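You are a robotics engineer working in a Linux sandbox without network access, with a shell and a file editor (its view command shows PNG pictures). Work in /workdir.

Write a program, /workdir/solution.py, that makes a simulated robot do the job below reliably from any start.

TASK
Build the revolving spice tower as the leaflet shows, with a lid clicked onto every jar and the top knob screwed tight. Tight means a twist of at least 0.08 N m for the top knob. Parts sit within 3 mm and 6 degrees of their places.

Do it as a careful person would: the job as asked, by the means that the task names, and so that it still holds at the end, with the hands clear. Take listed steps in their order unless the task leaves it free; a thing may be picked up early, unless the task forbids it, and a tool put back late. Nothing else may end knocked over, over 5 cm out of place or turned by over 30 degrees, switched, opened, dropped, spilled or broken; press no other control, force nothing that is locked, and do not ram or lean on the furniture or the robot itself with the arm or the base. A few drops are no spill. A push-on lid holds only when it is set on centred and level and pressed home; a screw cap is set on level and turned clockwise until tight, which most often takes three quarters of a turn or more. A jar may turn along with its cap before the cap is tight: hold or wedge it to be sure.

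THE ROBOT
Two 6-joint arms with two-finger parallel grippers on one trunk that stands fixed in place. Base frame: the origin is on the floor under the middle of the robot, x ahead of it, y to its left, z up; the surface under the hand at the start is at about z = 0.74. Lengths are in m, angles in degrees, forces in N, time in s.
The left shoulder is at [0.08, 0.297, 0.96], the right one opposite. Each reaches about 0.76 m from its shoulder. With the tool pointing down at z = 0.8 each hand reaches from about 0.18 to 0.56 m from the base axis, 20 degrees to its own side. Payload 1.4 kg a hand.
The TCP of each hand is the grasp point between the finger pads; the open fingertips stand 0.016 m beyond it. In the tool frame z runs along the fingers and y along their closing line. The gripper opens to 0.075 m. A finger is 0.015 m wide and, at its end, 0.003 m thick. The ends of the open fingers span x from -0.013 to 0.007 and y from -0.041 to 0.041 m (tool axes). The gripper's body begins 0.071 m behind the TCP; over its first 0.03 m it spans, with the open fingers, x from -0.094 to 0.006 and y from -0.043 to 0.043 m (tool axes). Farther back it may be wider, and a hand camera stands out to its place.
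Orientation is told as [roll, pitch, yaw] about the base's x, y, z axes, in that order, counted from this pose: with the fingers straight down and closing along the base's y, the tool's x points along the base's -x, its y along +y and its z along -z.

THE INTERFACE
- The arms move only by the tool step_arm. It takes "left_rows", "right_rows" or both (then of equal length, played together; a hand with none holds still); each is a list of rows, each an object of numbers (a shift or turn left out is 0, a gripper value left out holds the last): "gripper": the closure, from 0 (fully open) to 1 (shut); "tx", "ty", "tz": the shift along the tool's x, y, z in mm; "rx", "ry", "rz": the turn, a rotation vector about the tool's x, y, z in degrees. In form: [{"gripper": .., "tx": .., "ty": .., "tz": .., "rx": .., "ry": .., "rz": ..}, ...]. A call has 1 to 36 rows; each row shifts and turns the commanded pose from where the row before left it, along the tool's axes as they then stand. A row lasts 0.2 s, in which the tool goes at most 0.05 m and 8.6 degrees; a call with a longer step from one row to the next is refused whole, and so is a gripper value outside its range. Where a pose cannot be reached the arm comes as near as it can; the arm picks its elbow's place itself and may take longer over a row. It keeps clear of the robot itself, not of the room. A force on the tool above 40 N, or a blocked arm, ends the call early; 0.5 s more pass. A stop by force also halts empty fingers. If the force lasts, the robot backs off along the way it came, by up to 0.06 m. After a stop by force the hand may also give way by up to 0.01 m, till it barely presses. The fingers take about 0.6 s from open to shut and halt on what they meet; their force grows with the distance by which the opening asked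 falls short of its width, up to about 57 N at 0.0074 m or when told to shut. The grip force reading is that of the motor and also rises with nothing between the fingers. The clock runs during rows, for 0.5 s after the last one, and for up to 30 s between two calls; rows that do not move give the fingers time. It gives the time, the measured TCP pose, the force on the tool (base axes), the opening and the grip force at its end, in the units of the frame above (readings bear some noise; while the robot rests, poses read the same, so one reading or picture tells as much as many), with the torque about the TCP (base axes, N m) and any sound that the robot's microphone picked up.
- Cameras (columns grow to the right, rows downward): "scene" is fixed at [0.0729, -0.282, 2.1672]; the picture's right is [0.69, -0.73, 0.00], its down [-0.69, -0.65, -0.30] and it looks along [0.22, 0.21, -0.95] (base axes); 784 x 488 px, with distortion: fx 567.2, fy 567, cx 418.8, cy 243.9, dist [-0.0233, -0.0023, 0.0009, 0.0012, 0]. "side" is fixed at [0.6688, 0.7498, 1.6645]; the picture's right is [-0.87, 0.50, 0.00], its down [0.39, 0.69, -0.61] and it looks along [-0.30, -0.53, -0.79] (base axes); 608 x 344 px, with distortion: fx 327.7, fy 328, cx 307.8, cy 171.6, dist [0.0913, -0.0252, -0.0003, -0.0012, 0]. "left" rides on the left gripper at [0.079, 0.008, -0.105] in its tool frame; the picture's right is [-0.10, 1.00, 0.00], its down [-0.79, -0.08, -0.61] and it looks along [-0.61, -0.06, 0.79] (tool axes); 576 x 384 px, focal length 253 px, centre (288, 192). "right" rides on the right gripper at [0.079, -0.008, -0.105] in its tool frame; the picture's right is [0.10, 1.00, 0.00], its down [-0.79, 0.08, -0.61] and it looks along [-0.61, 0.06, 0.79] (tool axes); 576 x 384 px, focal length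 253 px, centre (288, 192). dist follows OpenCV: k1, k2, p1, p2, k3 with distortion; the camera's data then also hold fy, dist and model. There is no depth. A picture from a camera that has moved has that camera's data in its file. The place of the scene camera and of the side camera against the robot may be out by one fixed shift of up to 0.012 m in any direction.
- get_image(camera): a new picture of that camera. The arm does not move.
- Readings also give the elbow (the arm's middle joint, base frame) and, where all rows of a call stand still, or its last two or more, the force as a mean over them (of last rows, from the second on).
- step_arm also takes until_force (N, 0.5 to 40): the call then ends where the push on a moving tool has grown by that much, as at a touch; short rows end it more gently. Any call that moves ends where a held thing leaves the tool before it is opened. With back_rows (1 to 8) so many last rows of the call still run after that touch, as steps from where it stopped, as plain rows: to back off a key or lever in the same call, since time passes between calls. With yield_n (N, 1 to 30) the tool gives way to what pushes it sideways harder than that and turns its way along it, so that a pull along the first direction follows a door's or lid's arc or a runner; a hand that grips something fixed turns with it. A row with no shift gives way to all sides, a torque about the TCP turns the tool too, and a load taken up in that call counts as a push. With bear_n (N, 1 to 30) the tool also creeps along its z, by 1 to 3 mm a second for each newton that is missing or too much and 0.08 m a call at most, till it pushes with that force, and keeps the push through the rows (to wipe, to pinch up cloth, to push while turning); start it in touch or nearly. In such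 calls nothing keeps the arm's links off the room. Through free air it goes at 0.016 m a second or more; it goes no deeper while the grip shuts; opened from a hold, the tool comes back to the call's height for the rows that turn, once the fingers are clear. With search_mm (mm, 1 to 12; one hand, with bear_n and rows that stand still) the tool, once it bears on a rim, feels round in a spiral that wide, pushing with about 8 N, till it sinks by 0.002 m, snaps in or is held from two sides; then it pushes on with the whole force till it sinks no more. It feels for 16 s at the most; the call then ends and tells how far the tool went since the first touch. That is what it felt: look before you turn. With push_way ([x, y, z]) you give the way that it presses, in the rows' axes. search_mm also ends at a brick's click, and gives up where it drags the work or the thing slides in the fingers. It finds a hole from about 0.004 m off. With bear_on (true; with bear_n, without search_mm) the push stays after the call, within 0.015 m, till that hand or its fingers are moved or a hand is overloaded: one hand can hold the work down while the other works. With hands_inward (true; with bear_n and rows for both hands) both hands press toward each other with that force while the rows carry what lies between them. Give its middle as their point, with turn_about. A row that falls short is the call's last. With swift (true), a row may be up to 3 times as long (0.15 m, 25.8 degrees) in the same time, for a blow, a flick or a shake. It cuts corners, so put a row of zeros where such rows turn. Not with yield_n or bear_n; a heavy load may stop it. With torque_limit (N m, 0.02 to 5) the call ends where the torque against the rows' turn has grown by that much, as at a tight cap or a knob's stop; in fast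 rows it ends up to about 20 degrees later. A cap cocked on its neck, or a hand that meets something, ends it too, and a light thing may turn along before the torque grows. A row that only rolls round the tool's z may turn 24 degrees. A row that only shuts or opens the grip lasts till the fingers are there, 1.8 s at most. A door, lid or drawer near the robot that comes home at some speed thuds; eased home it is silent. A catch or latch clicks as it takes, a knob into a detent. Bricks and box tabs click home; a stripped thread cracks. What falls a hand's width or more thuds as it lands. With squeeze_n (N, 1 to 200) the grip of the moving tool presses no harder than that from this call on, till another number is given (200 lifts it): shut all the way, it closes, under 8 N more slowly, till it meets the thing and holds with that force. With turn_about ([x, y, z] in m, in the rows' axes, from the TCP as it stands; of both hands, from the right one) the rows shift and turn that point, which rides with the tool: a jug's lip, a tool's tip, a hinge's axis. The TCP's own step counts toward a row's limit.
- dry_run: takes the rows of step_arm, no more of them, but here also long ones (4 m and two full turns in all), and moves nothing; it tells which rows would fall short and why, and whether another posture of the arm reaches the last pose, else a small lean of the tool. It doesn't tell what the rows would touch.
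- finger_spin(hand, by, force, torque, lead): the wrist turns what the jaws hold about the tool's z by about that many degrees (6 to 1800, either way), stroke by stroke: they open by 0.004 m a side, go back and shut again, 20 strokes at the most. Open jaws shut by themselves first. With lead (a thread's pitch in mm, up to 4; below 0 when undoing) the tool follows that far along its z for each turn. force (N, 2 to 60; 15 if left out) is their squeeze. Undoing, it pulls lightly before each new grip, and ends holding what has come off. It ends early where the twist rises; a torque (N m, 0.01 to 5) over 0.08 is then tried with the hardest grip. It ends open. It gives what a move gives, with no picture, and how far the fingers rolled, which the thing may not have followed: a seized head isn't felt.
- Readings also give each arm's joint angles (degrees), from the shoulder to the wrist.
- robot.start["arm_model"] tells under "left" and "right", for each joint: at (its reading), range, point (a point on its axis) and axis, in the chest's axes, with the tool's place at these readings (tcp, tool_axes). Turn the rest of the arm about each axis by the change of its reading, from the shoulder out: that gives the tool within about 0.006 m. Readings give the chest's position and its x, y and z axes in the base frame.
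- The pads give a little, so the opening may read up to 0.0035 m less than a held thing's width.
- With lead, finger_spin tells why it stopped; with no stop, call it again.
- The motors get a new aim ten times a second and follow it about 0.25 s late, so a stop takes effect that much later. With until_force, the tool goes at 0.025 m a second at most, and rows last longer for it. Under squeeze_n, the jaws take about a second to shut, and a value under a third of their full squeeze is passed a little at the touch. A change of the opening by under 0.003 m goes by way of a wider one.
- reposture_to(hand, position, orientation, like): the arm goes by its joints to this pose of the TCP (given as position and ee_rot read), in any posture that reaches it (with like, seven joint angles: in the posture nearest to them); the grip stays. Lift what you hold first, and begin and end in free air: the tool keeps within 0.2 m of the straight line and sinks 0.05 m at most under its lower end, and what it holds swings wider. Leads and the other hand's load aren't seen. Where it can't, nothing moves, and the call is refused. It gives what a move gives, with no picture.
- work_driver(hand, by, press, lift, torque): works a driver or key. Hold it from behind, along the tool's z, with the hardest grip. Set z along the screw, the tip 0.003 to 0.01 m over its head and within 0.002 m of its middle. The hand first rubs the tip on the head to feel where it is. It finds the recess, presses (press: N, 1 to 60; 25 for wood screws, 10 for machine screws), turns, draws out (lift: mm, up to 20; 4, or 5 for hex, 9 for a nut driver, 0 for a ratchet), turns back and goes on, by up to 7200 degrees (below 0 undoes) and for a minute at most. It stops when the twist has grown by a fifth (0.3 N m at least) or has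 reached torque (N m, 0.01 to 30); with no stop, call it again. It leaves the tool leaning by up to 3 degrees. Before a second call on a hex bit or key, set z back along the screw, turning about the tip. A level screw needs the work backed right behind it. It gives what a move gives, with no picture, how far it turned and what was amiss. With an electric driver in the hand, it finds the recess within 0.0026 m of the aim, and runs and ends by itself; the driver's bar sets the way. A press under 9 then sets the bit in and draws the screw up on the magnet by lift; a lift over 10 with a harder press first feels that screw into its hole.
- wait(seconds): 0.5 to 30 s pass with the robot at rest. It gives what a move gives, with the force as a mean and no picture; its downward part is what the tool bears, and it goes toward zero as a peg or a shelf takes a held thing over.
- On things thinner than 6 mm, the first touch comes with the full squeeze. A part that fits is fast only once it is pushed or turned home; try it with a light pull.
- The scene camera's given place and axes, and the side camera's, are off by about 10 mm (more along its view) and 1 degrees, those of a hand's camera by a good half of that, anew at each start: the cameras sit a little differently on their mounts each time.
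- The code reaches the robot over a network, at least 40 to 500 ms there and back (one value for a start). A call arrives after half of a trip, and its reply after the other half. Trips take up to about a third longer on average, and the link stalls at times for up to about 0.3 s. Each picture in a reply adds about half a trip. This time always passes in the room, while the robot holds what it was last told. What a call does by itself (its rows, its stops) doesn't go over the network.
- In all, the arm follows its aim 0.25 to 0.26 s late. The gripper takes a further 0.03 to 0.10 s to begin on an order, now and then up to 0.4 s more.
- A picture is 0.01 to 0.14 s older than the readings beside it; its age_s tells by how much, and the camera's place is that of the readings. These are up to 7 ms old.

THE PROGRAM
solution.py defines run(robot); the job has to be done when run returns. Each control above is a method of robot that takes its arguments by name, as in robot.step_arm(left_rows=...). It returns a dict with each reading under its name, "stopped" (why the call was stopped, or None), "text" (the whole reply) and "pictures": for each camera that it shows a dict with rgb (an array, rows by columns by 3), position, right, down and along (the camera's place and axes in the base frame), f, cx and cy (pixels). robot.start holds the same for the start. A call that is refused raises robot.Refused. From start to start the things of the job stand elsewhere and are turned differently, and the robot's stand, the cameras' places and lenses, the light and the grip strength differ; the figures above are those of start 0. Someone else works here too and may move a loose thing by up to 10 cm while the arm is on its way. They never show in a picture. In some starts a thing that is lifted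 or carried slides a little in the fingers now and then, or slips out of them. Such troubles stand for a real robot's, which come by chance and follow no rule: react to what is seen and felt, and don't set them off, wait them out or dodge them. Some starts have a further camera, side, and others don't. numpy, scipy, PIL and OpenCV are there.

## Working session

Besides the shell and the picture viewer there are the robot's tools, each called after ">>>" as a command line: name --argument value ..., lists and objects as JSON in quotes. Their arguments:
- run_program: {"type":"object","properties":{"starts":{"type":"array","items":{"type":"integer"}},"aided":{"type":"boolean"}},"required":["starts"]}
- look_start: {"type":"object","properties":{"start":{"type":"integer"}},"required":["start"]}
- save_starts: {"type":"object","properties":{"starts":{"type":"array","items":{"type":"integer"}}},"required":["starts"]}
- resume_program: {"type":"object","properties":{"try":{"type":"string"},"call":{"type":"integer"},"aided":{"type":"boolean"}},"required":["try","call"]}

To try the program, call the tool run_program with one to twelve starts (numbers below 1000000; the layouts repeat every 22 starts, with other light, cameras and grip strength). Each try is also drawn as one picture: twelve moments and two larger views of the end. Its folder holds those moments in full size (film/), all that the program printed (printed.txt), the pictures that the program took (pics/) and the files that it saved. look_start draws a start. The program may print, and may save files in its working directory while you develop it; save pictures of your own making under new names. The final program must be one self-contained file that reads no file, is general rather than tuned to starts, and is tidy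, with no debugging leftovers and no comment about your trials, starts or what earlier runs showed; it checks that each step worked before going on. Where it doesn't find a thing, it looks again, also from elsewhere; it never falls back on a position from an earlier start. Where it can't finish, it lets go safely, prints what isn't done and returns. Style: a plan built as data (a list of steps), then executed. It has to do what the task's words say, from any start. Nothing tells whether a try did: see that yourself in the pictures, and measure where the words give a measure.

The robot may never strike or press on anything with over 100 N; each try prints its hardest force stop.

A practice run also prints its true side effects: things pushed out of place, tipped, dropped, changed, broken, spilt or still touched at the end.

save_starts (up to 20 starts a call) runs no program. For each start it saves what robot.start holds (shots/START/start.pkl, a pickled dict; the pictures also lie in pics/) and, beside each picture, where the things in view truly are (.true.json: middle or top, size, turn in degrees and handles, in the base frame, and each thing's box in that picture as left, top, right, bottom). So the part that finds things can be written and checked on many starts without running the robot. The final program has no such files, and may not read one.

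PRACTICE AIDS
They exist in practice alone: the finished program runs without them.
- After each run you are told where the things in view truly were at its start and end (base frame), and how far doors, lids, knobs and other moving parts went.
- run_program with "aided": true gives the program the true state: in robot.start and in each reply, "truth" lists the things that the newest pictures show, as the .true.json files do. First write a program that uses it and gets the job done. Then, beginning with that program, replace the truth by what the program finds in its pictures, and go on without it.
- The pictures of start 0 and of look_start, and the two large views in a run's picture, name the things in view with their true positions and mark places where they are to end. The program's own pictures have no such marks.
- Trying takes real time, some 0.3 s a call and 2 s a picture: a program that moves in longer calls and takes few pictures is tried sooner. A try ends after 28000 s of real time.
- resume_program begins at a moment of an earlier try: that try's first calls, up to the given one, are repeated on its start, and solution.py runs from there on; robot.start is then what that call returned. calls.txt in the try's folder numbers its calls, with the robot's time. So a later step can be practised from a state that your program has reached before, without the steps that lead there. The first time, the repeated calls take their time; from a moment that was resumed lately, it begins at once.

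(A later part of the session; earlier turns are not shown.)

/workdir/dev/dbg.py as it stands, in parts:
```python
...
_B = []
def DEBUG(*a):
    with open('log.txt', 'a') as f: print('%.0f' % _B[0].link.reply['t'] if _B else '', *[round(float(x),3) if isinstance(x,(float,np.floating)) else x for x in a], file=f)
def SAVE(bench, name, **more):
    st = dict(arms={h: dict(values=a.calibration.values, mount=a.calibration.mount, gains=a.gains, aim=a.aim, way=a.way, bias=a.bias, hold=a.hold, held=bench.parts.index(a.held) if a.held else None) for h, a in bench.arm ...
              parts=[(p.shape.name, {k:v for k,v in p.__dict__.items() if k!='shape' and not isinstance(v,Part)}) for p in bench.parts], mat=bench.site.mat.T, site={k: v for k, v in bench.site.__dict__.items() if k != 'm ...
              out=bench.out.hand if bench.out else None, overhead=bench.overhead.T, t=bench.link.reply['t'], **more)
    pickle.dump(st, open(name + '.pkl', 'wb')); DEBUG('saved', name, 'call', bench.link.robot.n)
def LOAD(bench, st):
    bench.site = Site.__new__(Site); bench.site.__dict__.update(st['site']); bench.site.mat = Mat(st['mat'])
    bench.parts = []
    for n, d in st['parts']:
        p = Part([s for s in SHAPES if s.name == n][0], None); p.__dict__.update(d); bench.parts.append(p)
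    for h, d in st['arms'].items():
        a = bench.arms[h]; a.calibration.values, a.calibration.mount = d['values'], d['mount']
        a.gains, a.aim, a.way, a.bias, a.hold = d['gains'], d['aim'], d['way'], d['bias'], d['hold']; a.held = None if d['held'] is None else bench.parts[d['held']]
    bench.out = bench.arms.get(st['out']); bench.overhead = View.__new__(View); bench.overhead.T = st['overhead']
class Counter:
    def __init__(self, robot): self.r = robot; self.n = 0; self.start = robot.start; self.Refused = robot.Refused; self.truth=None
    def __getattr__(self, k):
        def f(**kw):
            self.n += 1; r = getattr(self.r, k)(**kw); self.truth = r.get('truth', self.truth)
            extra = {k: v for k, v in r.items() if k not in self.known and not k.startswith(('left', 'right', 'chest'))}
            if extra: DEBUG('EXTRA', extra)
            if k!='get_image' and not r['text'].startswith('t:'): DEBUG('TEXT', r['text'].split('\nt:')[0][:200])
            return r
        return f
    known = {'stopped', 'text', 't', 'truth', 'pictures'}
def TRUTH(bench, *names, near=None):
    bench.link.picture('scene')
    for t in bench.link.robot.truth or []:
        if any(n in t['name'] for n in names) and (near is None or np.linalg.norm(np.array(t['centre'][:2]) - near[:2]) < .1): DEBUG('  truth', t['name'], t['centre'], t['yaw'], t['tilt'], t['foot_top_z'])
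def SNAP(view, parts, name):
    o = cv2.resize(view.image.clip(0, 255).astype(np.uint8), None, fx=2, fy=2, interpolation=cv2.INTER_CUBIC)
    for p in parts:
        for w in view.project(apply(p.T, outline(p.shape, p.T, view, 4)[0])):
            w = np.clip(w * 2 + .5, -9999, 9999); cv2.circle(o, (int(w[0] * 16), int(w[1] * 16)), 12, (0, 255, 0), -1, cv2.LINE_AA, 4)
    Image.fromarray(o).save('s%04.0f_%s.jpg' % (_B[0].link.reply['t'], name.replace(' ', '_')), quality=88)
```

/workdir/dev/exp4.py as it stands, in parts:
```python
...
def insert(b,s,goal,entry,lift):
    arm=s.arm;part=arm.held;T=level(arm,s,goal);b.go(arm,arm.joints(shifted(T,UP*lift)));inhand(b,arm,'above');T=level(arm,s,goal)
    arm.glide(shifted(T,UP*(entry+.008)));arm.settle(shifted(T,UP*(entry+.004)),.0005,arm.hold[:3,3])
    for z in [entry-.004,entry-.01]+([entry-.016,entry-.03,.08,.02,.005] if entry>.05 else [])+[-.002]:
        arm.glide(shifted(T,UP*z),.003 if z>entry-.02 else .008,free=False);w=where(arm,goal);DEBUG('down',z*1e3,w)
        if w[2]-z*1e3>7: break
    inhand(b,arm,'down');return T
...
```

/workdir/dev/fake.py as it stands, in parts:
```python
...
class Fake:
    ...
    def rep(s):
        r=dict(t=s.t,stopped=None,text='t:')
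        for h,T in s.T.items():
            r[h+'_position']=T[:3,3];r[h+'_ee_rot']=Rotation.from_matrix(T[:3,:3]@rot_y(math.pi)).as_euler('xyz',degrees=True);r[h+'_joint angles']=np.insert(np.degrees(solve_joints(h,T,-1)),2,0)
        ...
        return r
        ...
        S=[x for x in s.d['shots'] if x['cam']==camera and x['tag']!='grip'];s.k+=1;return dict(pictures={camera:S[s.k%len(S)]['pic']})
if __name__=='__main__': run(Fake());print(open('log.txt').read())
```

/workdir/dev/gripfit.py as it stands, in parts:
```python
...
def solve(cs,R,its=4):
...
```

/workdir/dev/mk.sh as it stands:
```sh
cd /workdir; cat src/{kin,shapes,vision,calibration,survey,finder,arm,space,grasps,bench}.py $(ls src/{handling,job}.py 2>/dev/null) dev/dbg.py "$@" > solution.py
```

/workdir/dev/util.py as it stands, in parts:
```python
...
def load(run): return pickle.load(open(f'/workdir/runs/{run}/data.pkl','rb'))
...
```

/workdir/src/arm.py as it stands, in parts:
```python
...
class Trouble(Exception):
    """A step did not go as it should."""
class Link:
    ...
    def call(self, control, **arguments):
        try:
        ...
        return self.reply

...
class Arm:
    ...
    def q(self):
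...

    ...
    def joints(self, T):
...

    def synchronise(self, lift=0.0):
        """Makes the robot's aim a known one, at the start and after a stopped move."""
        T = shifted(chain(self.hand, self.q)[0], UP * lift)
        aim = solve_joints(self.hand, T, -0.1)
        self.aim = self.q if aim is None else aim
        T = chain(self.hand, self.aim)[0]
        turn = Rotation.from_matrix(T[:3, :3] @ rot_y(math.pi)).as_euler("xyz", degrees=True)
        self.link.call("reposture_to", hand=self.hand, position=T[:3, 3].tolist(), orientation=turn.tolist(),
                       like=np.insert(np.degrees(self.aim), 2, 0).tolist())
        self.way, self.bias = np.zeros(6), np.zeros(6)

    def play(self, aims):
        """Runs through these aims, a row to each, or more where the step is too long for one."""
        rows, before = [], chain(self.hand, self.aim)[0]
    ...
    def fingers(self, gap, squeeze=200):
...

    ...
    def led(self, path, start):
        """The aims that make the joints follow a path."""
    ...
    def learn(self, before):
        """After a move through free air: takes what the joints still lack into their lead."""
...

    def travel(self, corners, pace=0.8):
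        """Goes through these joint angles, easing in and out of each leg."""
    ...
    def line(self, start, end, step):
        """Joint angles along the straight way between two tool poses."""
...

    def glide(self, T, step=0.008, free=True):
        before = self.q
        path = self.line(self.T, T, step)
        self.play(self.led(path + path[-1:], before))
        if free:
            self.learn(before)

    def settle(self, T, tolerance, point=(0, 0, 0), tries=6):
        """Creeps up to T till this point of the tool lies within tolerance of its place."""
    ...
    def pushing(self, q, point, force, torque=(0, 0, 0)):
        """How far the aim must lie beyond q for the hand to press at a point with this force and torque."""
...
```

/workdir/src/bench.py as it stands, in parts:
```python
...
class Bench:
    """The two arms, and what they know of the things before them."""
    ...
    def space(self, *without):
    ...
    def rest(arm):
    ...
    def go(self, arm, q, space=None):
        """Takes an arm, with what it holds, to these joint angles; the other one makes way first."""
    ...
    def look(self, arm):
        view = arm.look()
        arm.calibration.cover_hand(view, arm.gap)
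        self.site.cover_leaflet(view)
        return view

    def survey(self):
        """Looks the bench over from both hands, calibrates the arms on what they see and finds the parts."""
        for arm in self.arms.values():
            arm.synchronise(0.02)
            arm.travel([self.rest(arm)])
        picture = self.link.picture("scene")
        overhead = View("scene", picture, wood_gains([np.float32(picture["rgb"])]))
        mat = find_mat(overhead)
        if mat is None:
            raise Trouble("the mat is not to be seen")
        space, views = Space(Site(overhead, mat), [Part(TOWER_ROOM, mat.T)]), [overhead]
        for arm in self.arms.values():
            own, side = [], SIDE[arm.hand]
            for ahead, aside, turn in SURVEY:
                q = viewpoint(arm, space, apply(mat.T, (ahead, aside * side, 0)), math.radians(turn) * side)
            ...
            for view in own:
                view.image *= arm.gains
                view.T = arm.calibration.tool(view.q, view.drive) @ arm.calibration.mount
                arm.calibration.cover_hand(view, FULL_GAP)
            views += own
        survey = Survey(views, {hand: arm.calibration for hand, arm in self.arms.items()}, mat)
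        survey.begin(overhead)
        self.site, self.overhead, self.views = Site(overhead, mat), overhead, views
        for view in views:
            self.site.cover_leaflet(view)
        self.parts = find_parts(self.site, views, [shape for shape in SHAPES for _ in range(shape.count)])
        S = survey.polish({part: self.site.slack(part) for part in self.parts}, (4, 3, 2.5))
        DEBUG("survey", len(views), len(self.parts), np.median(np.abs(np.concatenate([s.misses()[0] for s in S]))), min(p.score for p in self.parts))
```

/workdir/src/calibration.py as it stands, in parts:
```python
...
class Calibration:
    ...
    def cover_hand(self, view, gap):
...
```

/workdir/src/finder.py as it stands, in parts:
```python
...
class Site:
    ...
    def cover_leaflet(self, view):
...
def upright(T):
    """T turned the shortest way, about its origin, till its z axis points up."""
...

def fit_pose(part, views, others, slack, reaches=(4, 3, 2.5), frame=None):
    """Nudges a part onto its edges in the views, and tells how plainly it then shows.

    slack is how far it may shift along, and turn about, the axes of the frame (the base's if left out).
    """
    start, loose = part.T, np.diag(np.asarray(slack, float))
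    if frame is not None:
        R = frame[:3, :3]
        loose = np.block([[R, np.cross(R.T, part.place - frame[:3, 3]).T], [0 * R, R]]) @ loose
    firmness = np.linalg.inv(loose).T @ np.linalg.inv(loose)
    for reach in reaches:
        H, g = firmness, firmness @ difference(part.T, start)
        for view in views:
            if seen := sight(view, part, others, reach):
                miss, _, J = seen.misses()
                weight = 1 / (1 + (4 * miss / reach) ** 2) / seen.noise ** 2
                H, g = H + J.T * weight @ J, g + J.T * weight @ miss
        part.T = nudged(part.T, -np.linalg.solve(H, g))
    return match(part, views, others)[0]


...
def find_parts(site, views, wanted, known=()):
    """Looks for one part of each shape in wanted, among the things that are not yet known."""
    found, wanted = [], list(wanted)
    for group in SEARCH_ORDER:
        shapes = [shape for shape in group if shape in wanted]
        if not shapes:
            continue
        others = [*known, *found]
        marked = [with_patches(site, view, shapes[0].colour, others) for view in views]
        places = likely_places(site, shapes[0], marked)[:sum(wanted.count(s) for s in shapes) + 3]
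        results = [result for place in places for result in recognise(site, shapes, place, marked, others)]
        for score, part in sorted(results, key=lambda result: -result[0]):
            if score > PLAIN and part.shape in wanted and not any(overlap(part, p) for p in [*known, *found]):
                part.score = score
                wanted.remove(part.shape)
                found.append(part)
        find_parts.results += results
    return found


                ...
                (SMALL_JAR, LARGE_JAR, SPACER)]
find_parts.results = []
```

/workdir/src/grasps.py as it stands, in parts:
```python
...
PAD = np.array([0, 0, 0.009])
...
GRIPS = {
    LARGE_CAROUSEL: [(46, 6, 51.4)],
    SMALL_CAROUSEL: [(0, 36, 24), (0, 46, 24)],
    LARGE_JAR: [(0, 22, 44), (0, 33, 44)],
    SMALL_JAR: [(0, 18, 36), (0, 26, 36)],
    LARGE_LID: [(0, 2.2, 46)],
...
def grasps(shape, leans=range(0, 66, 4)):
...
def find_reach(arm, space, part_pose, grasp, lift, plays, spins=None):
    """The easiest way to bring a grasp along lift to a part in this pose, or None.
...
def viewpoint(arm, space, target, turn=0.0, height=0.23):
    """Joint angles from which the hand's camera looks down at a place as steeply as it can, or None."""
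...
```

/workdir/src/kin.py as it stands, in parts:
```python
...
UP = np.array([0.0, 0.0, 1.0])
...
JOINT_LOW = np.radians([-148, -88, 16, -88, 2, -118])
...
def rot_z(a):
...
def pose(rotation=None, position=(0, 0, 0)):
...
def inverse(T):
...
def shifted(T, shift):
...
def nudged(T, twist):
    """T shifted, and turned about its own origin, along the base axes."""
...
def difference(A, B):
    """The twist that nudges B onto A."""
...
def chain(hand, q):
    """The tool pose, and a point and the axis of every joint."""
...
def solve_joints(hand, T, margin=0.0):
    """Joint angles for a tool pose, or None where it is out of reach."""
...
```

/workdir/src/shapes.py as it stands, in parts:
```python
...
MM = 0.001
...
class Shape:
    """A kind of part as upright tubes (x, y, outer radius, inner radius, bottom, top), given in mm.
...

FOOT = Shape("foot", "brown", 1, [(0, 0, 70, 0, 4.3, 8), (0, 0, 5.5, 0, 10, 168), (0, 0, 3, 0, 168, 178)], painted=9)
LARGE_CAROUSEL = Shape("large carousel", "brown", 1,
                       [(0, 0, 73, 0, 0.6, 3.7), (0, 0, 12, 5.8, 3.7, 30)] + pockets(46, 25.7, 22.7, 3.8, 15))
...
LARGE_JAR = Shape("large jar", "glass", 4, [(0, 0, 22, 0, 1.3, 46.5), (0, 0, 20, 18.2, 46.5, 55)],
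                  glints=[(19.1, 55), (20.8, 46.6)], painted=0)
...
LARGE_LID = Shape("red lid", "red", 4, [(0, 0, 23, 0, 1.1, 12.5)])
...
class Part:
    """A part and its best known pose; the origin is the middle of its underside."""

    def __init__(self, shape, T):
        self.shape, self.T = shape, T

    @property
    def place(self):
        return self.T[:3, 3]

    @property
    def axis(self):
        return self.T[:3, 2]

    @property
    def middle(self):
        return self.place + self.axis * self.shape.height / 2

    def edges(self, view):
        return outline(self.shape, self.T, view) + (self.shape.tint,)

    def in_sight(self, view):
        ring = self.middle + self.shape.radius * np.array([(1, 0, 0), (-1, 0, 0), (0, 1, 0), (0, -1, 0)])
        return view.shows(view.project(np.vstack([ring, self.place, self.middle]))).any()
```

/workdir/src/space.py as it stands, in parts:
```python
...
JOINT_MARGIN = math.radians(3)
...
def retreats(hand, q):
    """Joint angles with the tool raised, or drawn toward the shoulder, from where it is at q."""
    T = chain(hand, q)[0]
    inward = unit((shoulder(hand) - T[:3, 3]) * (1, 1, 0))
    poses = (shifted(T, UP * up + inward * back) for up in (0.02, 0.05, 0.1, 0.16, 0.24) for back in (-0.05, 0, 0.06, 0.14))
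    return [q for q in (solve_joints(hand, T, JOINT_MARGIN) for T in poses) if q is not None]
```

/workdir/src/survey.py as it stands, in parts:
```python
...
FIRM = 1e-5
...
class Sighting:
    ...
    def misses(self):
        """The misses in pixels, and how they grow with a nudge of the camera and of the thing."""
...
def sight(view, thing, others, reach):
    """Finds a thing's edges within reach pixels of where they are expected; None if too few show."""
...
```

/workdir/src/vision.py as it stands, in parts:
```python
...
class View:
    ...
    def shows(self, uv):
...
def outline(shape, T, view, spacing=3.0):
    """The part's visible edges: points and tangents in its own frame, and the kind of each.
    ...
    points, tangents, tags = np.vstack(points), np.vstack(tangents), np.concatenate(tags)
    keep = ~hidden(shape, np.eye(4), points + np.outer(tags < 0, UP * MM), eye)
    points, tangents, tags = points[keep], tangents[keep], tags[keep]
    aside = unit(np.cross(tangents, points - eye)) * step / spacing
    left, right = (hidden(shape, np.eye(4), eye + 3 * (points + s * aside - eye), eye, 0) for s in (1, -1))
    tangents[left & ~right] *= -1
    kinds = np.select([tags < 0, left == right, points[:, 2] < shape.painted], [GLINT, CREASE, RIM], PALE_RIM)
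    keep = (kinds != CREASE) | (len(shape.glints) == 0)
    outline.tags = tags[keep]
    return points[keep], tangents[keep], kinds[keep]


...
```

View /workdir/dev/v.png

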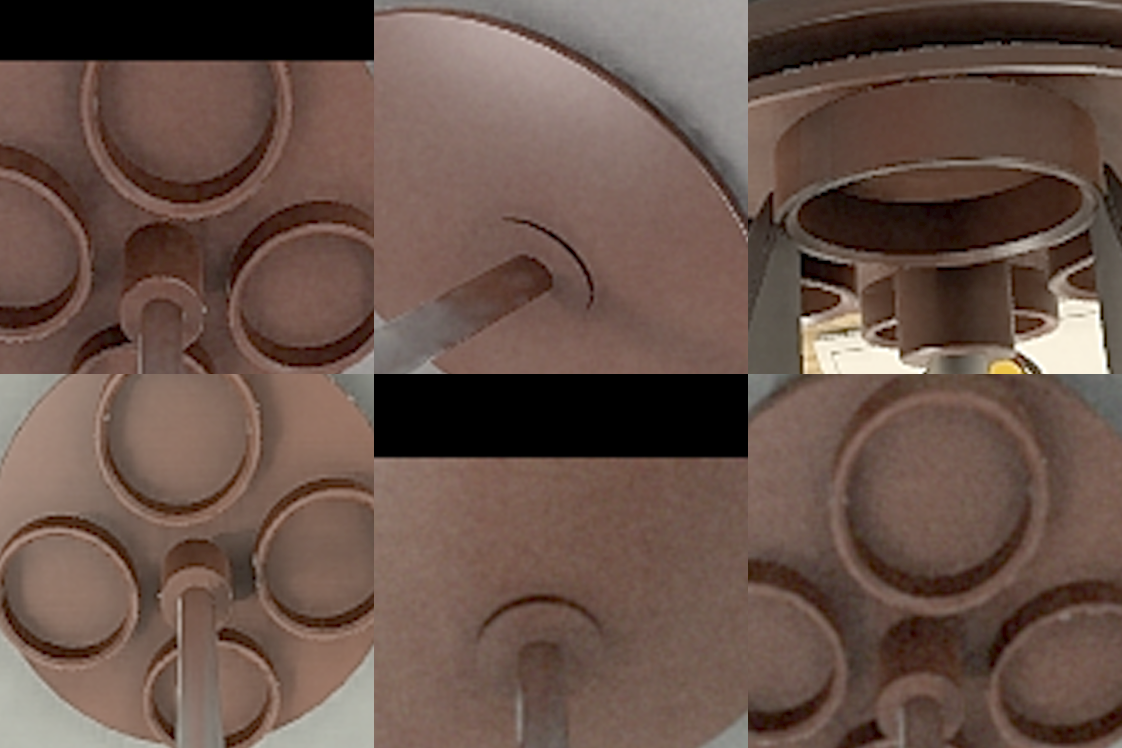

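```bash
cd /workdir; python3 - <<'E'
import re
def sub(f,a,b,n=1):
    s=open(f).read(); assert a in s,(f,a); open(f,'w').write(s.replace(a,b,n))
sub('src/shapes.py','''FOOT = Shape("foot", "brown", 1, [(0, 0, 70, 0, 4.3, 8), (0, 0, 5.5, 0, 10, 168), (0, 0, 3, 0, 168, 178)], painted=9)''',
'''FOOT = Shape("foot", "brown", 1, [(0, 0, 70, 0, 4.3, 8), (0, 0, 5.5, 0, 18, 168), (0, 0, 3, 0, 168, 178)], painted=9)''')
sub('src/shapes.py','''    """A part and its best known pose; the origin is the middle of its underside."""

    def __init__(self, shape, T):
        self.shape, self.T = shape, T
''','''    """A part and its best known pose; the origin is the middle of its underside.

    Once it is built in, base is the part that bears it and seat its pose on that part.
    """

    def __init__(self, shape, T):
        self.shape, self.T = shape, T
        self.base = self.seat = None
''')
sub('src/vision.py','    outline.tags = tags[keep]\n','')
sub('src/finder.py','''        find_parts.results += results\n''','')
sub('src/finder.py','''find_parts.results = []\n''','')
sub('src/finder.py','''def fit_pose(part, views, others, slack, reaches=(4, 3, 2.5), frame=None):
    """Nudges a part onto its edges in the views, and tells how plainly it then shows.

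    slack is how far it may shift along, and turn about, the axes of the frame (the base's if left out).
    """''','''def fit_pose(part, views, others, slack, reaches=(4, 3, 2.5), frame=None, riders=()):
    """Nudges a part onto its edges and those of the parts it bears, and tells how plainly it then shows.

    slack is how far it may shift along, and turn about, the axes of the frame (the base's if left out).
    """''')
sub('src/finder.py','''        for view in views:
            if seen := sight(view, part, others, reach):
                miss, _, J = seen.misses()
                weight = 1 / (1 + (4 * miss / reach) ** 2) / seen.noise ** 2
                H, g = H + J.T * weight @ J, g + J.T * weight @ miss
        part.T = nudged(part.T, -np.linalg.solve(H, g))
''','''        for seen in filter(None, (sight(view, thing, others, reach) for view in views for thing in (part, *riders))):
            miss, _, J = seen.misses()
            J[:, 3:] += np.cross(seen.thing.place - part.place, J[:, :3])
            weight = 1 / (1 + (4 * miss / reach) ** 2) / seen.noise ** 2
            H, g = H + J.T * weight @ J, g + J.T * weight @ miss
        part.T = nudged(part.T, -np.linalg.solve(H, g))
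        for rider in riders:
            rider.T = rider.base.T @ rider.seat
''')
sub('src/arm.py','''        self.link.call("reposture_to", hand=self.hand, position=T[:3, 3].tolist(), orientation=turn.tolist(),
                       like=np.insert(np.degrees(self.aim), 2, 0).tolist())
''','''        try:
            self.link.call("reposture_to", hand=self.hand, position=T[:3, 3].tolist(), orientation=turn.tolist(),
                           like=np.insert(np.degrees(self.aim), 2, 0).tolist())
        except Trouble:
            self.aim = self.q
''')
sub('src/arm.py','''    def glide(self, T, step=0.008, free=True):
        before = self.q
        path = self.line(self.T, T, step)
        self.play(self.led(path + path[-1:], before))
        if free:
            self.learn(before)
''','''    def glide(self, T, step=0.008):
        before = self.q
        path = self.line(self.T, T, step)
        self.play(self.led(path + path[-1:], before))
        self.learn(before)

    def feel(self, start, end, step, sway=0.0):
        """Goes from start to end in touch with something, circling by sway so that nothing sticks."""
        twist = difference(end, start)
        count = math.ceil(np.linalg.norm(twist[:3]) / step + 1e-6)
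        poses = [shifted(nudged(start, twist * k / count), sway * (k < count) * rot_z(k * math.pi / 3)[0])
                 for k in range(1, count + 1)]
        self.play(self.led([self.joints(T) for T in poses + poses[-1:]], self.q))

    def relax(self):
        """Takes the strain out of the arm, so that it does not spring when it lets go."""
        self.way = np.zeros(6)
        self.play(np.linspace(self.aim, self.q + self.bias, 3)[1:])
''')
sub('src/space.py','''    return [q for q in (solve_joints(hand, T, JOINT_MARGIN) for T in poses) if q is not None]''',
'''    raised = [q - np.radians([turn, lift, 0, 0, 0, 0]) for lift, turn in ((12, 0), (25, 0), (25, 20), (25, -20), (45, 0))]
    return ([q for q in (solve_joints(hand, T, JOINT_MARGIN) for T in poses) if q is not None]
            + [q for q in raised if q[1] > JOINT_LOW[1] + JOINT_MARGIN])''')
sub('src/bench.py','''        arm.calibration.cover_hand(view, arm.gap)
        self.site.cover_leaflet(view)
        return view''','''        arm.calibration.cover_hand(view, arm.gap)
        if arm.held:
            arm.held.T = arm.T @ arm.hold
        return view''')
sub('src/bench.py','''            arm.synchronise(0.02)
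            arm.travel([self.rest(arm)])
''','''            arm.travel([self.rest(arm)])
            arm.synchronise(0.02)
''')
sub('dev/dbg.py',"known = {'stopped',","known = {'taken', 'stopped',")
sub('dev/dbg.py',"parts=[(p.shape.name, {k:v for k,v in p.__dict__.items() if k!='shape' and not isinstance(v,Part)}) for p in bench.parts],","parts=[(p.shape.name, {k:(('part',bench.parts.index(v)) if isinstance(v,Part) else v) for k,v in p.__dict__.items() if k!='shape'}) for p in bench.parts],")
sub('dev/dbg.py',"    for h, d in st['arms'].items():","    for p in bench.parts:\n        for k,v in list(p.__dict__.items()):\n            if isinstance(v,tuple) and v[:1]==('part',): setattr(p,k,bench.parts[v[1]])\n    for h, d in st['arms'].items():")
E
cat > dev/exp5.py <<'E'
rng=np.random.default_rng(abs(hash(os.getcwd()))%1000)
def choose(b,part,goal,lift,spins=None,leans=range(0,66,4)):
    best=None
    for arm in b.arms.values():
        for g in grasps(part.shape,leans):
            if best and g.cost>best[0]: continue
            up=part.axis*(part.shape.height-GRIPS[part.shape][0][1]*MM+.025)
            r=find_reach(arm,b.space(),part.T,g,up,(.018,.01))
            if not r: continue
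            s=find_reach(arm,b.space(part),goal,g,UP*lift,(.01,),spins)
            if s and (not best or g.cost+r.cost+s.cost<best[0]): best=(g.cost+r.cost+s.cost,r,s)
    return best
def pick(b,part,r):
    arm=r.arm;arm.fingers(r.gap);b.go(arm,arm.joints(r.above))
    v=b.look(arm);T0=part.T;sc=fit_pose(part,[v],b.parts,(.003,.003,.0005,FIRM,FIRM,.02 if len(part.shape.pockets) else FIRM));DEBUG('hover',part.shape.name,sc,(part.T-T0)[:3,3]*1e3)
    T=shifted(r.T,(part.T-T0)[:3,3]);near=shifted(T,(r.above-r.T)[:3,3]*.15)
    arm.glide(near);arm.settle(T,.0012,tries=3)
    before=arm.T;arm.fingers(0)
    arm.held=part;arm.hold=inverse(before)@part.T;arm.hold[1,3]=(inverse(T)@part.T)[1,3]
    arm.glide(r.above);inhand(b,arm,'lift')
def frame(arm): return rot_z(math.atan2(-arm.T[0,1],arm.T[1,1]))
def inhand(b,arm,name,snap=True):
    part=arm.held;v=b.look(arm);T0=part.T
    sc=fit_pose(part,[v],b.parts,(.002,.0005,.002,.01,.1,.01),(8,5,3,2.5),arm.T@pose(None,PAD));d=difference(part.T,T0);R=frame(arm)
    DEBUG('inhand',name,sc,d[:3]@R*1e3,np.degrees(d[3:]@R));arm.hold=inverse(arm.T)@part.T
    return v
def restack(b):
    for _ in range(3):
        for p in b.parts:
            if p.base: p.T=p.base.T@p.seat
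def tower(b,arm,v,tier,name=None):
    T0=tier.T;riders=[p for p in b.parts if p.base is tier and tier.shape is not FOOT]
    if tier.shape is FOOT: sc=fit_pose(tier,[v],b.parts,(.0015,.0015,.001,FIRM,FIRM,FIRM),(6,4,3,2.5))
    else:
        sc=fit_pose(tier,[v],b.parts,(.003,.003,.001,.01,.01,.1),(10,7,5,4,3,2.5),riders=riders);tier.base.T[:2,3]=tier.place[:2];tier.seat=inverse(tier.base.T)@tier.T
    restack(b);d=difference(tier.T,T0);R=frame(arm)
    DEBUG('tower',sc,d[:3]@R*1e3,np.degrees(d[3:]@R),'z',tier.place[2],'tilt',np.degrees(tier.axis@R)[:2])
    if name: SNAP(v,[tier,*riders]+([arm.held] if arm.held else []),name)
def level(arm,s,goal):
    P=upright(s.T@arm.hold);P[:3,3]=goal[:3,3];return P@inverse(arm.hold)
def where(arm,goal): return ((arm.T@arm.hold)[:3,3]-goal[:3,3])@frame(arm)*1e3
def release(b,s,base,seat):
    arm=s.arm;arm.relax();arm.fingers(s.gap);p=arm.held;p.base=base;p.seat=pose(upright(inverse(base.T)@arm.T@arm.hold)[:3,:3],seat[:3,3]);restack(b);arm.held=None;arm.glide(shifted(arm.T,(s.above-s.T)[:3,3]),.015)
def trials(b,s,base,seat,tier,entry,n,deep):
    arm=s.arm;b.go(arm,arm.joints(s.above))
    for k in range(n+5):
        v=inhand(b,arm,'above');tower(b,arm,v,tier,'hover' if k<2 else None);goal=base.T@seat;T=level(arm,s,goal)
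        off=frame(arm)@np.r_[rng.uniform(-.004,.004),rng.uniform(-.003,.003),0]*(0<k<n);sway=.0015*(k%2==0 or k>=n);T=shifted(T,off)
        top=shifted(T,UP*(entry+.003));arm.glide(shifted(top,UP*.003));arm.settle(top,.001,arm.hold[:3,3],2);w0=where(arm,goal)
        low=shifted(T,UP*(entry-.005));arm.feel(top,low,.0007 if sway else .002,sway);w1=where(arm,goal);w2=None
        if w1[2]<entry*1e3-.5: arm.feel(low,shifted(T,UP*(entry-deep)),.0012 if sway else .002,sway/2);w2=where(arm,goal)
        DEBUG('TRIAL',arm.held.shape.name,'lean',round(math.degrees(s.grasp.lean)),'sway',sway*1e3,(off@frame(arm)*1e3)[:2].round(1),w0.round(1),w1.round(1),None if w2 is None else w2.round(1))
        if k>=n and w2 is not None and w2[2]<entry*1e3-4: return goal,T
        arm.glide(shifted(arm.T,UP*(entry+.022-where(arm,goal)[2]/1e3)),.006)
    raise Trouble('not in')
def thread(b,s,foot,seat):
    arm=s.arm;b.go(arm,arm.joints(s.above));v=inhand(b,arm,'above');tower(b,arm,v,foot,'rod');T=level(arm,s,foot.T)
    at=lambda z:shifted(T,UP*z)
    arm.glide(at(.186));arm.settle(at(.182),.001,arm.hold[:3,3],3);arm.feel(at(.182),at(.17),.003);DEBUG('ROD 170',where(arm,foot.T))
    for k in range(4):
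        z=where(arm,foot.T)[2]/1e3
        if z<.159: break
        arm.feel(at(z),at(z-.01),.0008,.001+.0003*k);DEBUG('ROD',z*1e3-10,where(arm,foot.T))
    arm.fingers(0,5)
    for k in range(10):
        z=where(arm,foot.T)[2]/1e3
        if z<seat[2,3]+.004: break
        to=max(z-.04,seat[2,3]-.002);arm.feel(at(z),at(to),.004,.0008);DEBUG('ROD',to*1e3,where(arm,foot.T),arm.gap*1e3,b.link.reply[arm.hand+'_finger_force'])
    inhand(b,arm,'down');release(b,s,foot,seat)
def run(robot):
    b=Bench(Counter(robot));_B.append(b)
    try:
        b.survey();SAVE(b,'survey')
        of=lambda sh:[p for p in b.parts if p.shape is sh and p.axis[2]>.99]
        foot,car=of(FOOT)[0],of(LARGE_CAROUSEL)[0];seat=pose(None,UP*.018)
        c,r,s=choose(b,car,foot.T@seat,.18,np.radians(np.arange(0,360,7.5)));DEBUG('plan',r.arm.hand,math.degrees(r.grasp.lean),c)
        pick(b,car,r);thread(b,s,foot,seat);TRUTH(b,'foot','large car');arm=s.arm
        b.go(arm,viewpoint(arm,b.space(),foot.place));tower(b,arm,b.look(arm),car,'car');SAVE(b,'car')
        leans=range(int(rng.choice([12,24,36])),60,4)
        opts=[(o,j,g) for j in of(LARGE_JAR)[:2] for k in car.shape.pockets if (o:=choose(b,j,car.T@(g:=pose(None,(k[0],k[1],.004))),.07,None,leans))]
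        (c,r,s),jar,seat=min(opts,key=lambda o:o[0][0]);DEBUG('plan',r.arm.hand,math.degrees(r.grasp.lean),c,len(opts))
        pick(b,jar,r);trials(b,s,car,seat,car,.011,10,.013);release(b,s,car,seat);TRUTH(b,'large',near=foot.place);tower(b,s.arm,b.look(s.arm),car,'jar in');SAVE(b,'jar')
        seat=pose(None,UP*.0445)
        (c,r,s),lid=min([(o,j) for j in of(LARGE_LID) if (o:=choose(b,j,jar.T@seat,.04,None,leans))],key=lambda o:o[0][0]);DEBUG('plan',r.arm.hand,math.degrees(r.grasp.lean),c)
        pick(b,lid,r);goal,T=trials(b,s,jar,seat,car,.0105,10,.011);SAVE(b,'lid',goal=goal);arm=s.arm;q=arm.q;p=(arm.T@arm.hold)[:3,3];w0=where(arm,goal);TRUTH(b,'large spice',near=foot.place)
        for F in (3,6,10,14,19,24,30):
            arm.play(list(np.linspace(arm.aim,q+arm.bias+arm.pushing(q,p,-UP*F),4)[1:]));DEBUG('press',F,where(arm,goal),b.link.reply[arm.hand+'_force'])
            if np.linalg.norm(where(arm,goal)-w0)>10 or b.link.reply.get('heard'): break
        arm.play(list(np.linspace(arm.aim,arm.q+arm.bias,5)[1:]));inhand(b,arm,'pressed');release(b,s,jar,seat);TRUTH(b,'large',near=foot.place);tower(b,arm,b.look(arm),car,'lid on')
    except Exception: DEBUG(traceback.format_exc())
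E
bash dev/mk.sh dev/exp5.py; timeout 300 python3 dev/fake.py | tail -5
```

```text
    DEBUG("survey", len(views), len(self.parts), np.median(np.abs(np.concatenate([s.misses()[0] for s in S]))), min(p.score for p in self.parts))
                                                                                                                ~~~^^^^^^^^^^^^^^^^^^^^^^^^^^^^^
ValueError: min() iterable argument is empty
```

```bash
cd /workdir; python3 - <<'E'
s=open('dev/fake.py').read()
s=s[:s.index("if __name__")]+'''if __name__=='__main__':
    def survey(b):
        LOAD(b,pickle.load(open(f'/workdir/runs/{sys.argv[1]}/survey.pkl','rb')))
        for a in b.arms.values(): b.link.robot.r.T[a.hand]=chain(a.hand,a.aim)[0]
        b.link.reply=b.link.robot.r.rep()
    Bench.survey=survey;sight=lambda *a:None;match=lambda p,v,o,s=np.zeros((1,3)):.8-np.abs(s).sum(1)
    run(Fake());print(open('log.txt').read())
'''
open('dev/fake.py','w').write(s)
E
time python3 dev/fake.py 007_start22 | grep -v "^[0-9]* \(inhand\|tower\|settle\)" | cut -c1-150 | tail -12
```

```text
264 TRIAL red lid lean 32 sway 1.5 [-3.5 -0.1] [-10.4  -1.6  -0.1] [-3.5 -0.1  5.5] [-3.5 -0.1 -0.5]
275 TRIAL red lid lean 32 sway 0.0 [3.2 2.6] [-3.8  1.4 -0.4] [3.3 4.1 5.5] [ 3.2  2.6 -0.5]
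287 TRIAL red lid lean 32 sway 1.5 [-3.9 -1.7] [-10.9  -3.2  -0.1] [-3.9 -1.7  5.5] [-3.9 -1.7 -0.5]
298 TRIAL red lid lean 32 sway 0.0 [ 1.1 -0.9] [-5.9 -5.5 -0.3] [1.3 4.  5.5] [ 1.  -0.9 -0.5]
310 TRIAL red lid lean 32 sway 1.5 [-0.3 -1.7] [-7.3 -3.2 -0.2] [-0.3 -1.7  5.5] [-0.3 -1.7 -0.5]
321 TRIAL red lid lean 32 sway 0.0 [1.  1.1] [-6.  -3.6 -0.3] [1.2 6.  5.5] [ 0.9  1.1 -0.5]
333 TRIAL red lid lean 32 sway 1.5 [ 2.2 -1.7] [-4.8 -3.2 -0.4] [ 2.1 -1.7  5.5] [ 2.2 -1.7 -0.5]
344 TRIAL red lid lean 32 sway 0.0 [3.1 0.4] [-4.  -4.2 -0.4] [3.3 5.3 5.5] [ 3.   0.4 -0.5]
356 TRIAL red lid lean 32 sway 1.5 [0. 0.] [-7.  -1.6 -0.2] [-0.   0.   5.5] [-0.   0.  -0.5]
356 saved lid call 207
358 press 3 [-9.86  1.2  -5.65] [0, 0, 0]

real	0m16.271s
user	0m16.345s
sys	0m0.113s
```

>>> run_program --starts '[31,22,23,24,26,32]' --aided true

```text
start 31: the program ran to its end; ended at 114 s after 48 calls; force stops 0; side effects: none; picture: runs/008_start31/film.png
truly, at the start (base frame, m): spice tower foot middle [0.54, 0.04, 0.838], turned -90.0 degrees; large carousel middle [0.578, 0.225, 0.764], turned -90.0 degrees; large spice jar middle [0.434, 0.488, 0.767], turned -168.0 degrees; large spice jar middle [0.331, 0.202, 0.767], turned 156.0 degrees; large spice jar middle [0.549, 0.37, 0.776], turned 151.0 degrees; large spice jar middle [0.378, 0.377, 0.776], turned -42.0 degrees; small carousel middle [0.578, -0.145, 0.78], turned -90.0 degrees; small spice jar middle [0.339, -0.037, 0.763], turned -13.0 degrees; small spice jar middle [0.342, -0.105, 0.763], turned 77.0 degrees; small spice jar middle [0.471, -0.167, 0.772], turned -103.0 degrees; small spice jar middle [0.369, -0.39, 0.763], turned -140.0 degrees; spacer tube middle [0.344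, 0.255, 0.767], turned -95.0 degrees; large spice jar lid middle [0.354, 0.474, 0.746], turned 19.0 degrees; large spice jar lid middle [0.438, 0.199, 0.755], turned -26.0 degrees; large spice jar lid middle [0.735, 0.384, 0.746], turned -118.0 degrees; large spice jar lid middle [0.51, 0.519, 0.746], turned -34.0 degrees
truly, at the end (base frame, m): spice tower foot middle [0.54, 0.04, 0.838], turned -90.0 degrees; large carousel middle [0.572, 0.218, 0.764], turned -90.0 degrees; large spice jar middle [0.434, 0.488, 0.767], turned -168.0 degrees; large spice jar middle [0.331, 0.202, 0.767], turned 156.0 degrees; large spice jar middle [0.549, 0.37, 0.776], turned 151.0 degrees; large spice jar middle [0.378, 0.377, 0.776], turned -42.0 degrees; small carousel middle [0.578, -0.145, 0.78], turned -90.0 degrees; small spice jar middle [0.339, -0.037, 0.763], turned -13.0 degrees; small spice jar middle [0.342, -0.105, 0.763], turned 77.0 degrees; small spice jar middle [0.471, -0.167, 0.772], turned -103.0 degrees; small spice jar middle [0.369, -0.39, 0.763], turned -140.0 degrees; spacer tube middle [0.344, 0.255, 0.767], turned -95.0 degrees; large spice jar lid middle [0.354, 0.474, 0.746], turned 19.0 degrees; large spice jar lid middle [0.438, 0.199, 0.755], turned -26.0 degrees; large spice jar lid middle [0.735, 0.384, 0.746], turned -118.0 degrees; large spice jar lid middle [0.51, 0.519, 0.746], turned -34.0 degrees

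start 22: the program ran to its end; ended at 134 s after 49 calls; force stops 0; side effects: none; picture: runs/008_start22/film.png
truly, at the start (base frame, m): spice tower foot middle [0.49, 0.09, 0.838], turned -90.0 degrees; large carousel middle [0.521, 0.269, 0.764], turned -2.0 degrees; large spice jar middle [0.281, 0.16, 0.767], turned -78.0 degrees; large spice jar middle [0.367, 0.369, 0.776], turned -16.0 degrees; large spice jar middle [0.276, 0.244, 0.767], turned -97.0 degrees; large spice jar middle [0.555, 0.519, 0.767], turned 14.0 degrees; small carousel middle [0.528, -0.095, 0.78], turned -90.0 degrees; small spice jar middle [0.5, -0.197, 0.772], turned 18.0 degrees; small spice jar middle [0.418, -0.106, 0.772], turned 117.0 degrees; small spice jar middle [0.334, -0.088, 0.772], turned 115.0 degrees; small spice jar middle [0.712, -0.176, 0.763], turned 163.0 degrees; spacer tube middle [0.279, 0.082, 0.75], turned 89.0 degrees; large spice jar lid middle [0.366, 0.567, 0.746], turned -6.0 degrees; large spice jar lid middle [0.714, 0.42, 0.746], turned 68.0 degrees; large spice jar lid middle [0.28, 0.431, 0.746], turned -116.0 degrees; large spice jar lid middle [0.482, 0.387, 0.755], turned 102.0 degrees
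truly, at the end (base frame, m): spice tower foot middle [0.49, 0.09, 0.838], turned -90.0 degrees; large carousel middle [0.517, 0.263, 0.764], turned -2.0 degrees; large spice jar middle [0.281, 0.16, 0.767], turned -78.0 degrees; large spice jar middle [0.367, 0.369, 0.776], turned -16.0 degrees; large spice jar middle [0.276, 0.244, 0.767], turned -97.0 degrees; large spice jar middle [0.555, 0.519, 0.767], turned 14.0 degrees; small carousel middle [0.528, -0.095, 0.78], turned -90.0 degrees; small spice jar middle [0.5, -0.197, 0.772], turned 18.0 degrees; small spice jar middle [0.418, -0.106, 0.772], turned 117.0 degrees; small spice jar middle [0.334, -0.088, 0.772], turned 114.0 degrees; small spice jar middle [0.712, -0.176, 0.763], turned 163.0 degrees; large spice jar lid middle [0.366, 0.567, 0.746], turned -6.0 degrees; large spice jar lid middle [0.714, 0.42, 0.746], turned 68.0 degrees; large spice jar lid middle [0.28, 0.431, 0.746], turned -116.0 degrees; large spice jar lid middle [0.482, 0.387, 0.755], turned 102.0 degrees; small spice jar lid middle [0.289, -0.272, 0.746], turned -86.0 degrees

start 23: the program ran to its end; ended at 334 s after 174 calls; force stops 0; side effects: sp large jar1 is still touched; picture: runs/008_start23/film.png
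truly, at the start (base frame, m): spice tower foot middle [0.49, 0.09, 0.838], turned -90.0 degrees; large carousel middle [0.523, 0.302, 0.764], turned 84.0 degrees; large spice jar middle [0.258, 0.217, 0.761], turned 96.0 degrees; large spice jar middle [0.327, 0.073, 0.776], turned 114.0 degrees; large spice jar middle [0.283, 0.491, 0.767], turned 131.0 degrees; large spice jar middle [0.287, 0.367, 0.767], turned -94.0 degrees; small carousel middle [0.528, -0.095, 0.78], turned -90.0 degrees; small spice jar middle [0.521, -0.199, 0.772], turned 57.0 degrees; small spice jar middle [0.309, -0.333, 0.763], turned 14.0 degrees; small spice jar middle [0.259, -0.145, 0.758], turned 88.0 degrees; small spice jar middle [0.292, -0.022, 0.763], turned -62.0 degrees; spacer tube middle [0.278, -0.21, 0.767], turned -85.0 degrees; large spice jar lid middle [0.458, 0.538, 0.746], turned 98.0 degrees; large spice jar lid middle [0.627, 0.466, 0.751], turned 59.0 degrees; large spice jar lid middle [0.71, 0.363, 0.746], turned 159.0 degrees; large spice jar lid middle [0.361, 0.526, 0.746], turned -67.0 degrees
truly, at the end (base frame, m): spice tower foot middle [0.491, 0.091, 0.838], turned -90.0 degrees; large carousel middle [0.491, 0.091, 0.782], turned 22.0 degrees; large spice jar middle [0.258, 0.217, 0.761], turned 96.0 degrees; large spice jar middle [0.476, 0.053, 0.833], turned 100.0 degrees; large spice jar middle [0.283, 0.491, 0.767], turned 131.0 degrees; large spice jar middle [0.287, 0.367, 0.767], turned -94.0 degrees; small carousel middle [0.528, -0.095, 0.78], turned -90.0 degrees; small spice jar middle [0.521, -0.199, 0.772], turned 57.0 degrees; small spice jar middle [0.309, -0.333, 0.763], turned 14.0 degrees; small spice jar middle [0.259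, -0.145, 0.758], turned 88.0 degrees; small spice jar middle [0.292, -0.022, 0.763], turned -62.0 degrees; spacer tube middle [0.278, -0.21, 0.767], turned -85.0 degrees; large spice jar lid middle [0.458, 0.538, 0.746], turned 98.0 degrees; large spice jar lid middle [0.627, 0.466, 0.751], turned 59.0 degrees; large spice jar lid middle [0.71, 0.363, 0.746], turned 159.0 degrees; large spice jar lid middle [0.361, 0.526, 0.746], turned -67.0 degrees

start 24: the program ran to its end; ended at 294 s after 169 calls; force stops 0; side effects: sp large jar0 is still touched; picture: runs/008_start24/film.png
truly, at the start (base frame, m): spice tower foot middle [0.569, 0.034, 0.838], turned -109.0 degrees; large carousel middle [0.578, 0.225, 0.764], turned -90.0 degrees; large spice jar middle [0.333, 0.079, 0.767], turned 122.0 degrees; large spice jar middle [0.424, 0.156, 0.776], turned 93.0 degrees; large spice jar middle [0.643, 0.47, 0.767], turned 83.0 degrees; large spice jar middle [0.794, 0.344, 0.767], turned 65.0 degrees; small carousel middle [0.556, -0.149, 0.78], turned 10.0 degrees; small spice jar middle [0.341, -0.386, 0.763], turned -82.0 degrees; small spice jar middle [0.549, -0.431, 0.763], turned -148.0 degrees; small spice jar middle [0.431, -0.425, 0.763], turned -92.0 degrees; small spice jar middle [0.734, -0.318, 0.763], turned -10.0 degrees; spacer tube middle [0.318, -0.118, 0.767], turned 178.0 degrees; large spice jar lid middle [0.413, 0.437, 0.752], turned 90.0 degrees; large spice jar lid middle [0.421, 0.226, 0.755], turned -176.0 degrees; large spice jar lid middle [0.331, 0.418, 0.746], turned 155.0 degrees; large spice jar lid middle [0.438, 0.348, 0.755], turned 18.0 degrees
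truly, at the end (base frame, m): spice tower foot middle [0.571, 0.035, 0.838], turned -109.0 degrees; large carousel middle [0.571, 0.035, 0.782], turned -113.0 degrees; large spice jar middle [0.532, 0.02, 0.829], turned 106.0 degrees; large spice jar middle [0.424, 0.156, 0.776], turned 93.0 degrees; large spice jar middle [0.643, 0.47, 0.767], turned 83.0 degrees; large spice jar middle [0.794, 0.344, 0.767], turned 65.0 degrees; small carousel middle [0.556, -0.149, 0.78], turned 10.0 degrees; small spice jar middle [0.341, -0.386, 0.763], turned -82.0 degrees; small spice jar middle [0.549, -0.431, 0.763], turned -148.0 degrees; small spice jar middle [0.431, -0.425, 0.763], turned -92.0 degrees; small spice jar middle [0.734, -0.318, 0.763], turned -10.0 degrees; spacer tube middle [0.318, -0.118, 0.767], turned 178.0 degrees; large spice jar lid middle [0.413, 0.437, 0.752], turned 91.0 degrees; large spice jar lid middle [0.421, 0.226, 0.755], turned -176.0 degrees; large spice jar lid middle [0.331, 0.418, 0.746], turned 155.0 degrees; large spice jar lid middle [0.438, 0.348, 0.755], turned 18.0 degrees

start 26: the program ran to its end; ended at 445 s after 271 calls; force stops 0; side effects: sp large lid0 is still touched; picture: runs/008_start26/film.png
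truly, at the start (base frame, m): spice tower foot middle [0.56, -0.026, 0.838], turned 158.0 degrees; large carousel middle [0.578, 0.175, 0.764], turned -90.0 degrees; large spice jar middle [0.335, 0.022, 0.767], turned 37.0 degrees; large spice jar middle [0.323, 0.114, 0.767], turned 1.0 degrees; large spice jar middle [0.317, 0.23, 0.767], turned 40.0 degrees; large spice jar middle [0.419, 0.429, 0.767], turned -158.0 degrees; small carousel middle [0.578, -0.195, 0.78], turned -90.0 degrees; small spice jar middle [0.339, -0.156, 0.767], turned 109.0 degrees; small spice jar middle [0.328, -0.227, 0.763], turned 31.0 degrees; small spice jar middle [0.405, -0.488, 0.763], turned 38.0 degrees; small spice jar middle [0.546, -0.472, 0.763], turned -106.0 degrees; spacer tube middle [0.471, -0.21, 0.776], turned -1.0 degrees; large spice jar lid middle [0.435, 0.122, 0.755], turned 0.0 degrees; large spice jar lid middle [0.57, 0.424, 0.746], turned 2.0 degrees; large spice jar lid middle [0.432, 0.229, 0.755], turned -100.0 degrees; large spice jar lid middle [0.401, 0.31, 0.755], turned 157.0 degrees
truly, at the end (base frame, m): spice tower foot middle [0.561, -0.025, 0.838], turned 158.0 degrees; large carousel middle [0.561, -0.025, 0.782], turned -105.0 degrees; large spice jar middle [0.531, -0.053, 0.812], turned 12.0 degrees; large spice jar middle [0.323, 0.114, 0.767], turned 1.0 degrees; large spice jar middle [0.317, 0.23, 0.767], turned 40.0 degrees; large spice jar middle [0.419, 0.429, 0.767], turned -158.0 degrees; small carousel middle [0.578, -0.195, 0.78], turned -90.0 degrees; small spice jar middle [0.339, -0.156, 0.767], turned 109.0 degrees; small spice jar middle [0.328, -0.227, 0.763], turned 31.0 degrees; small spice jar middle [0.405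, -0.488, 0.763], turned 38.0 degrees; small spice jar middle [0.546, -0.472, 0.763], turned -106.0 degrees; spacer tube middle [0.471, -0.21, 0.776], turned -1.0 degrees; large spice jar lid middle [0.53, -0.053, 0.838], turned -21.0 degrees; large spice jar lid middle [0.57, 0.424, 0.746], turned 2.0 degrees; large spice jar lid middle [0.432, 0.229, 0.755], turned -100.0 degrees; large spice jar lid middle [0.401, 0.31, 0.755], turned 157.0 degrees

start 32: the program ran to its end; ended at 457 s after 262 calls; force stops 0; side effects: sp large lid0 is still touched; picture: runs/008_start32/film.png
truly, at the start (base frame, m): spice tower foot middle [0.44, 0.14, 0.838], turned -90.0 degrees; large carousel middle [0.478, 0.325, 0.764], turned -90.0 degrees; large spice jar middle [0.305, 0.255, 0.776], turned -90.0 degrees; large spice jar middle [0.268, 0.328, 0.776], turned 163.0 degrees; large spice jar middle [0.297, 0.433, 0.776], turned 60.0 degrees; large spice jar middle [0.577, 0.448, 0.772], turned -167.0 degrees; small carousel middle [0.452, -0.07, 0.78], turned -140.0 degrees; small spice jar middle [0.235, 0.223, 0.763], turned 111.0 degrees; small spice jar middle [0.641, -0.258, 0.763], turned -90.0 degrees; small spice jar middle [0.316, -0.178, 0.772], turned -160.0 degrees; small spice jar middle [0.628, -0.087, 0.763], turned 164.0 degrees; spacer tube middle [0.326, 0.334, 0.776], turned -159.0 degrees; large spice jar lid middle [0.311, 0.171, 0.755], turned 83.0 degrees; large spice jar lid middle [0.277, 0.59, 0.746], turned 76.0 degrees; large spice jar lid middle [0.319, 0.509, 0.755], turned 81.0 degrees; large spice jar lid middle [0.481, 0.555, 0.746], turned -105.0 degrees
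truly, at the end (base frame, m): spice tower foot middle [0.44, 0.142, 0.838], turned -91.0 degrees; large carousel middle [0.44, 0.142, 0.782], turned -146.0 degrees; large spice jar middle [0.434, 0.096, 0.825], turned -112.0 degrees; large spice jar middle [0.268, 0.328, 0.776], turned 163.0 degrees; large spice jar middle [0.297, 0.433, 0.776], turned 60.0 degrees; large spice jar middle [0.578, 0.448, 0.772], turned -168.0 degrees; small carousel middle [0.452, -0.07, 0.78], turned -140.0 degrees; small spice jar middle [0.235, 0.223, 0.763], turned 111.0 degrees; small spice jar middle [0.641, -0.258, 0.763], turned -90.0 degrees; small spice jar middle [0.316, -0.178, 0.772], turned -160.0 degrees; small spice jar middle [0.628, -0.087, 0.763], turned 164.0 degrees; spacer tube middle [0.326, 0.334, 0.776], turned -159.0 degrees; large spice jar lid middle [0.434, 0.096, 0.851], turned 68.0 degrees; large spice jar lid middle [0.277, 0.59, 0.746], turned 76.0 degrees; large spice jar lid middle [0.319, 0.509, 0.755], turned 81.0 degrees; large spice jar lid middle [0.481, 0.555, 0.746], turned -105.0 degrees
```

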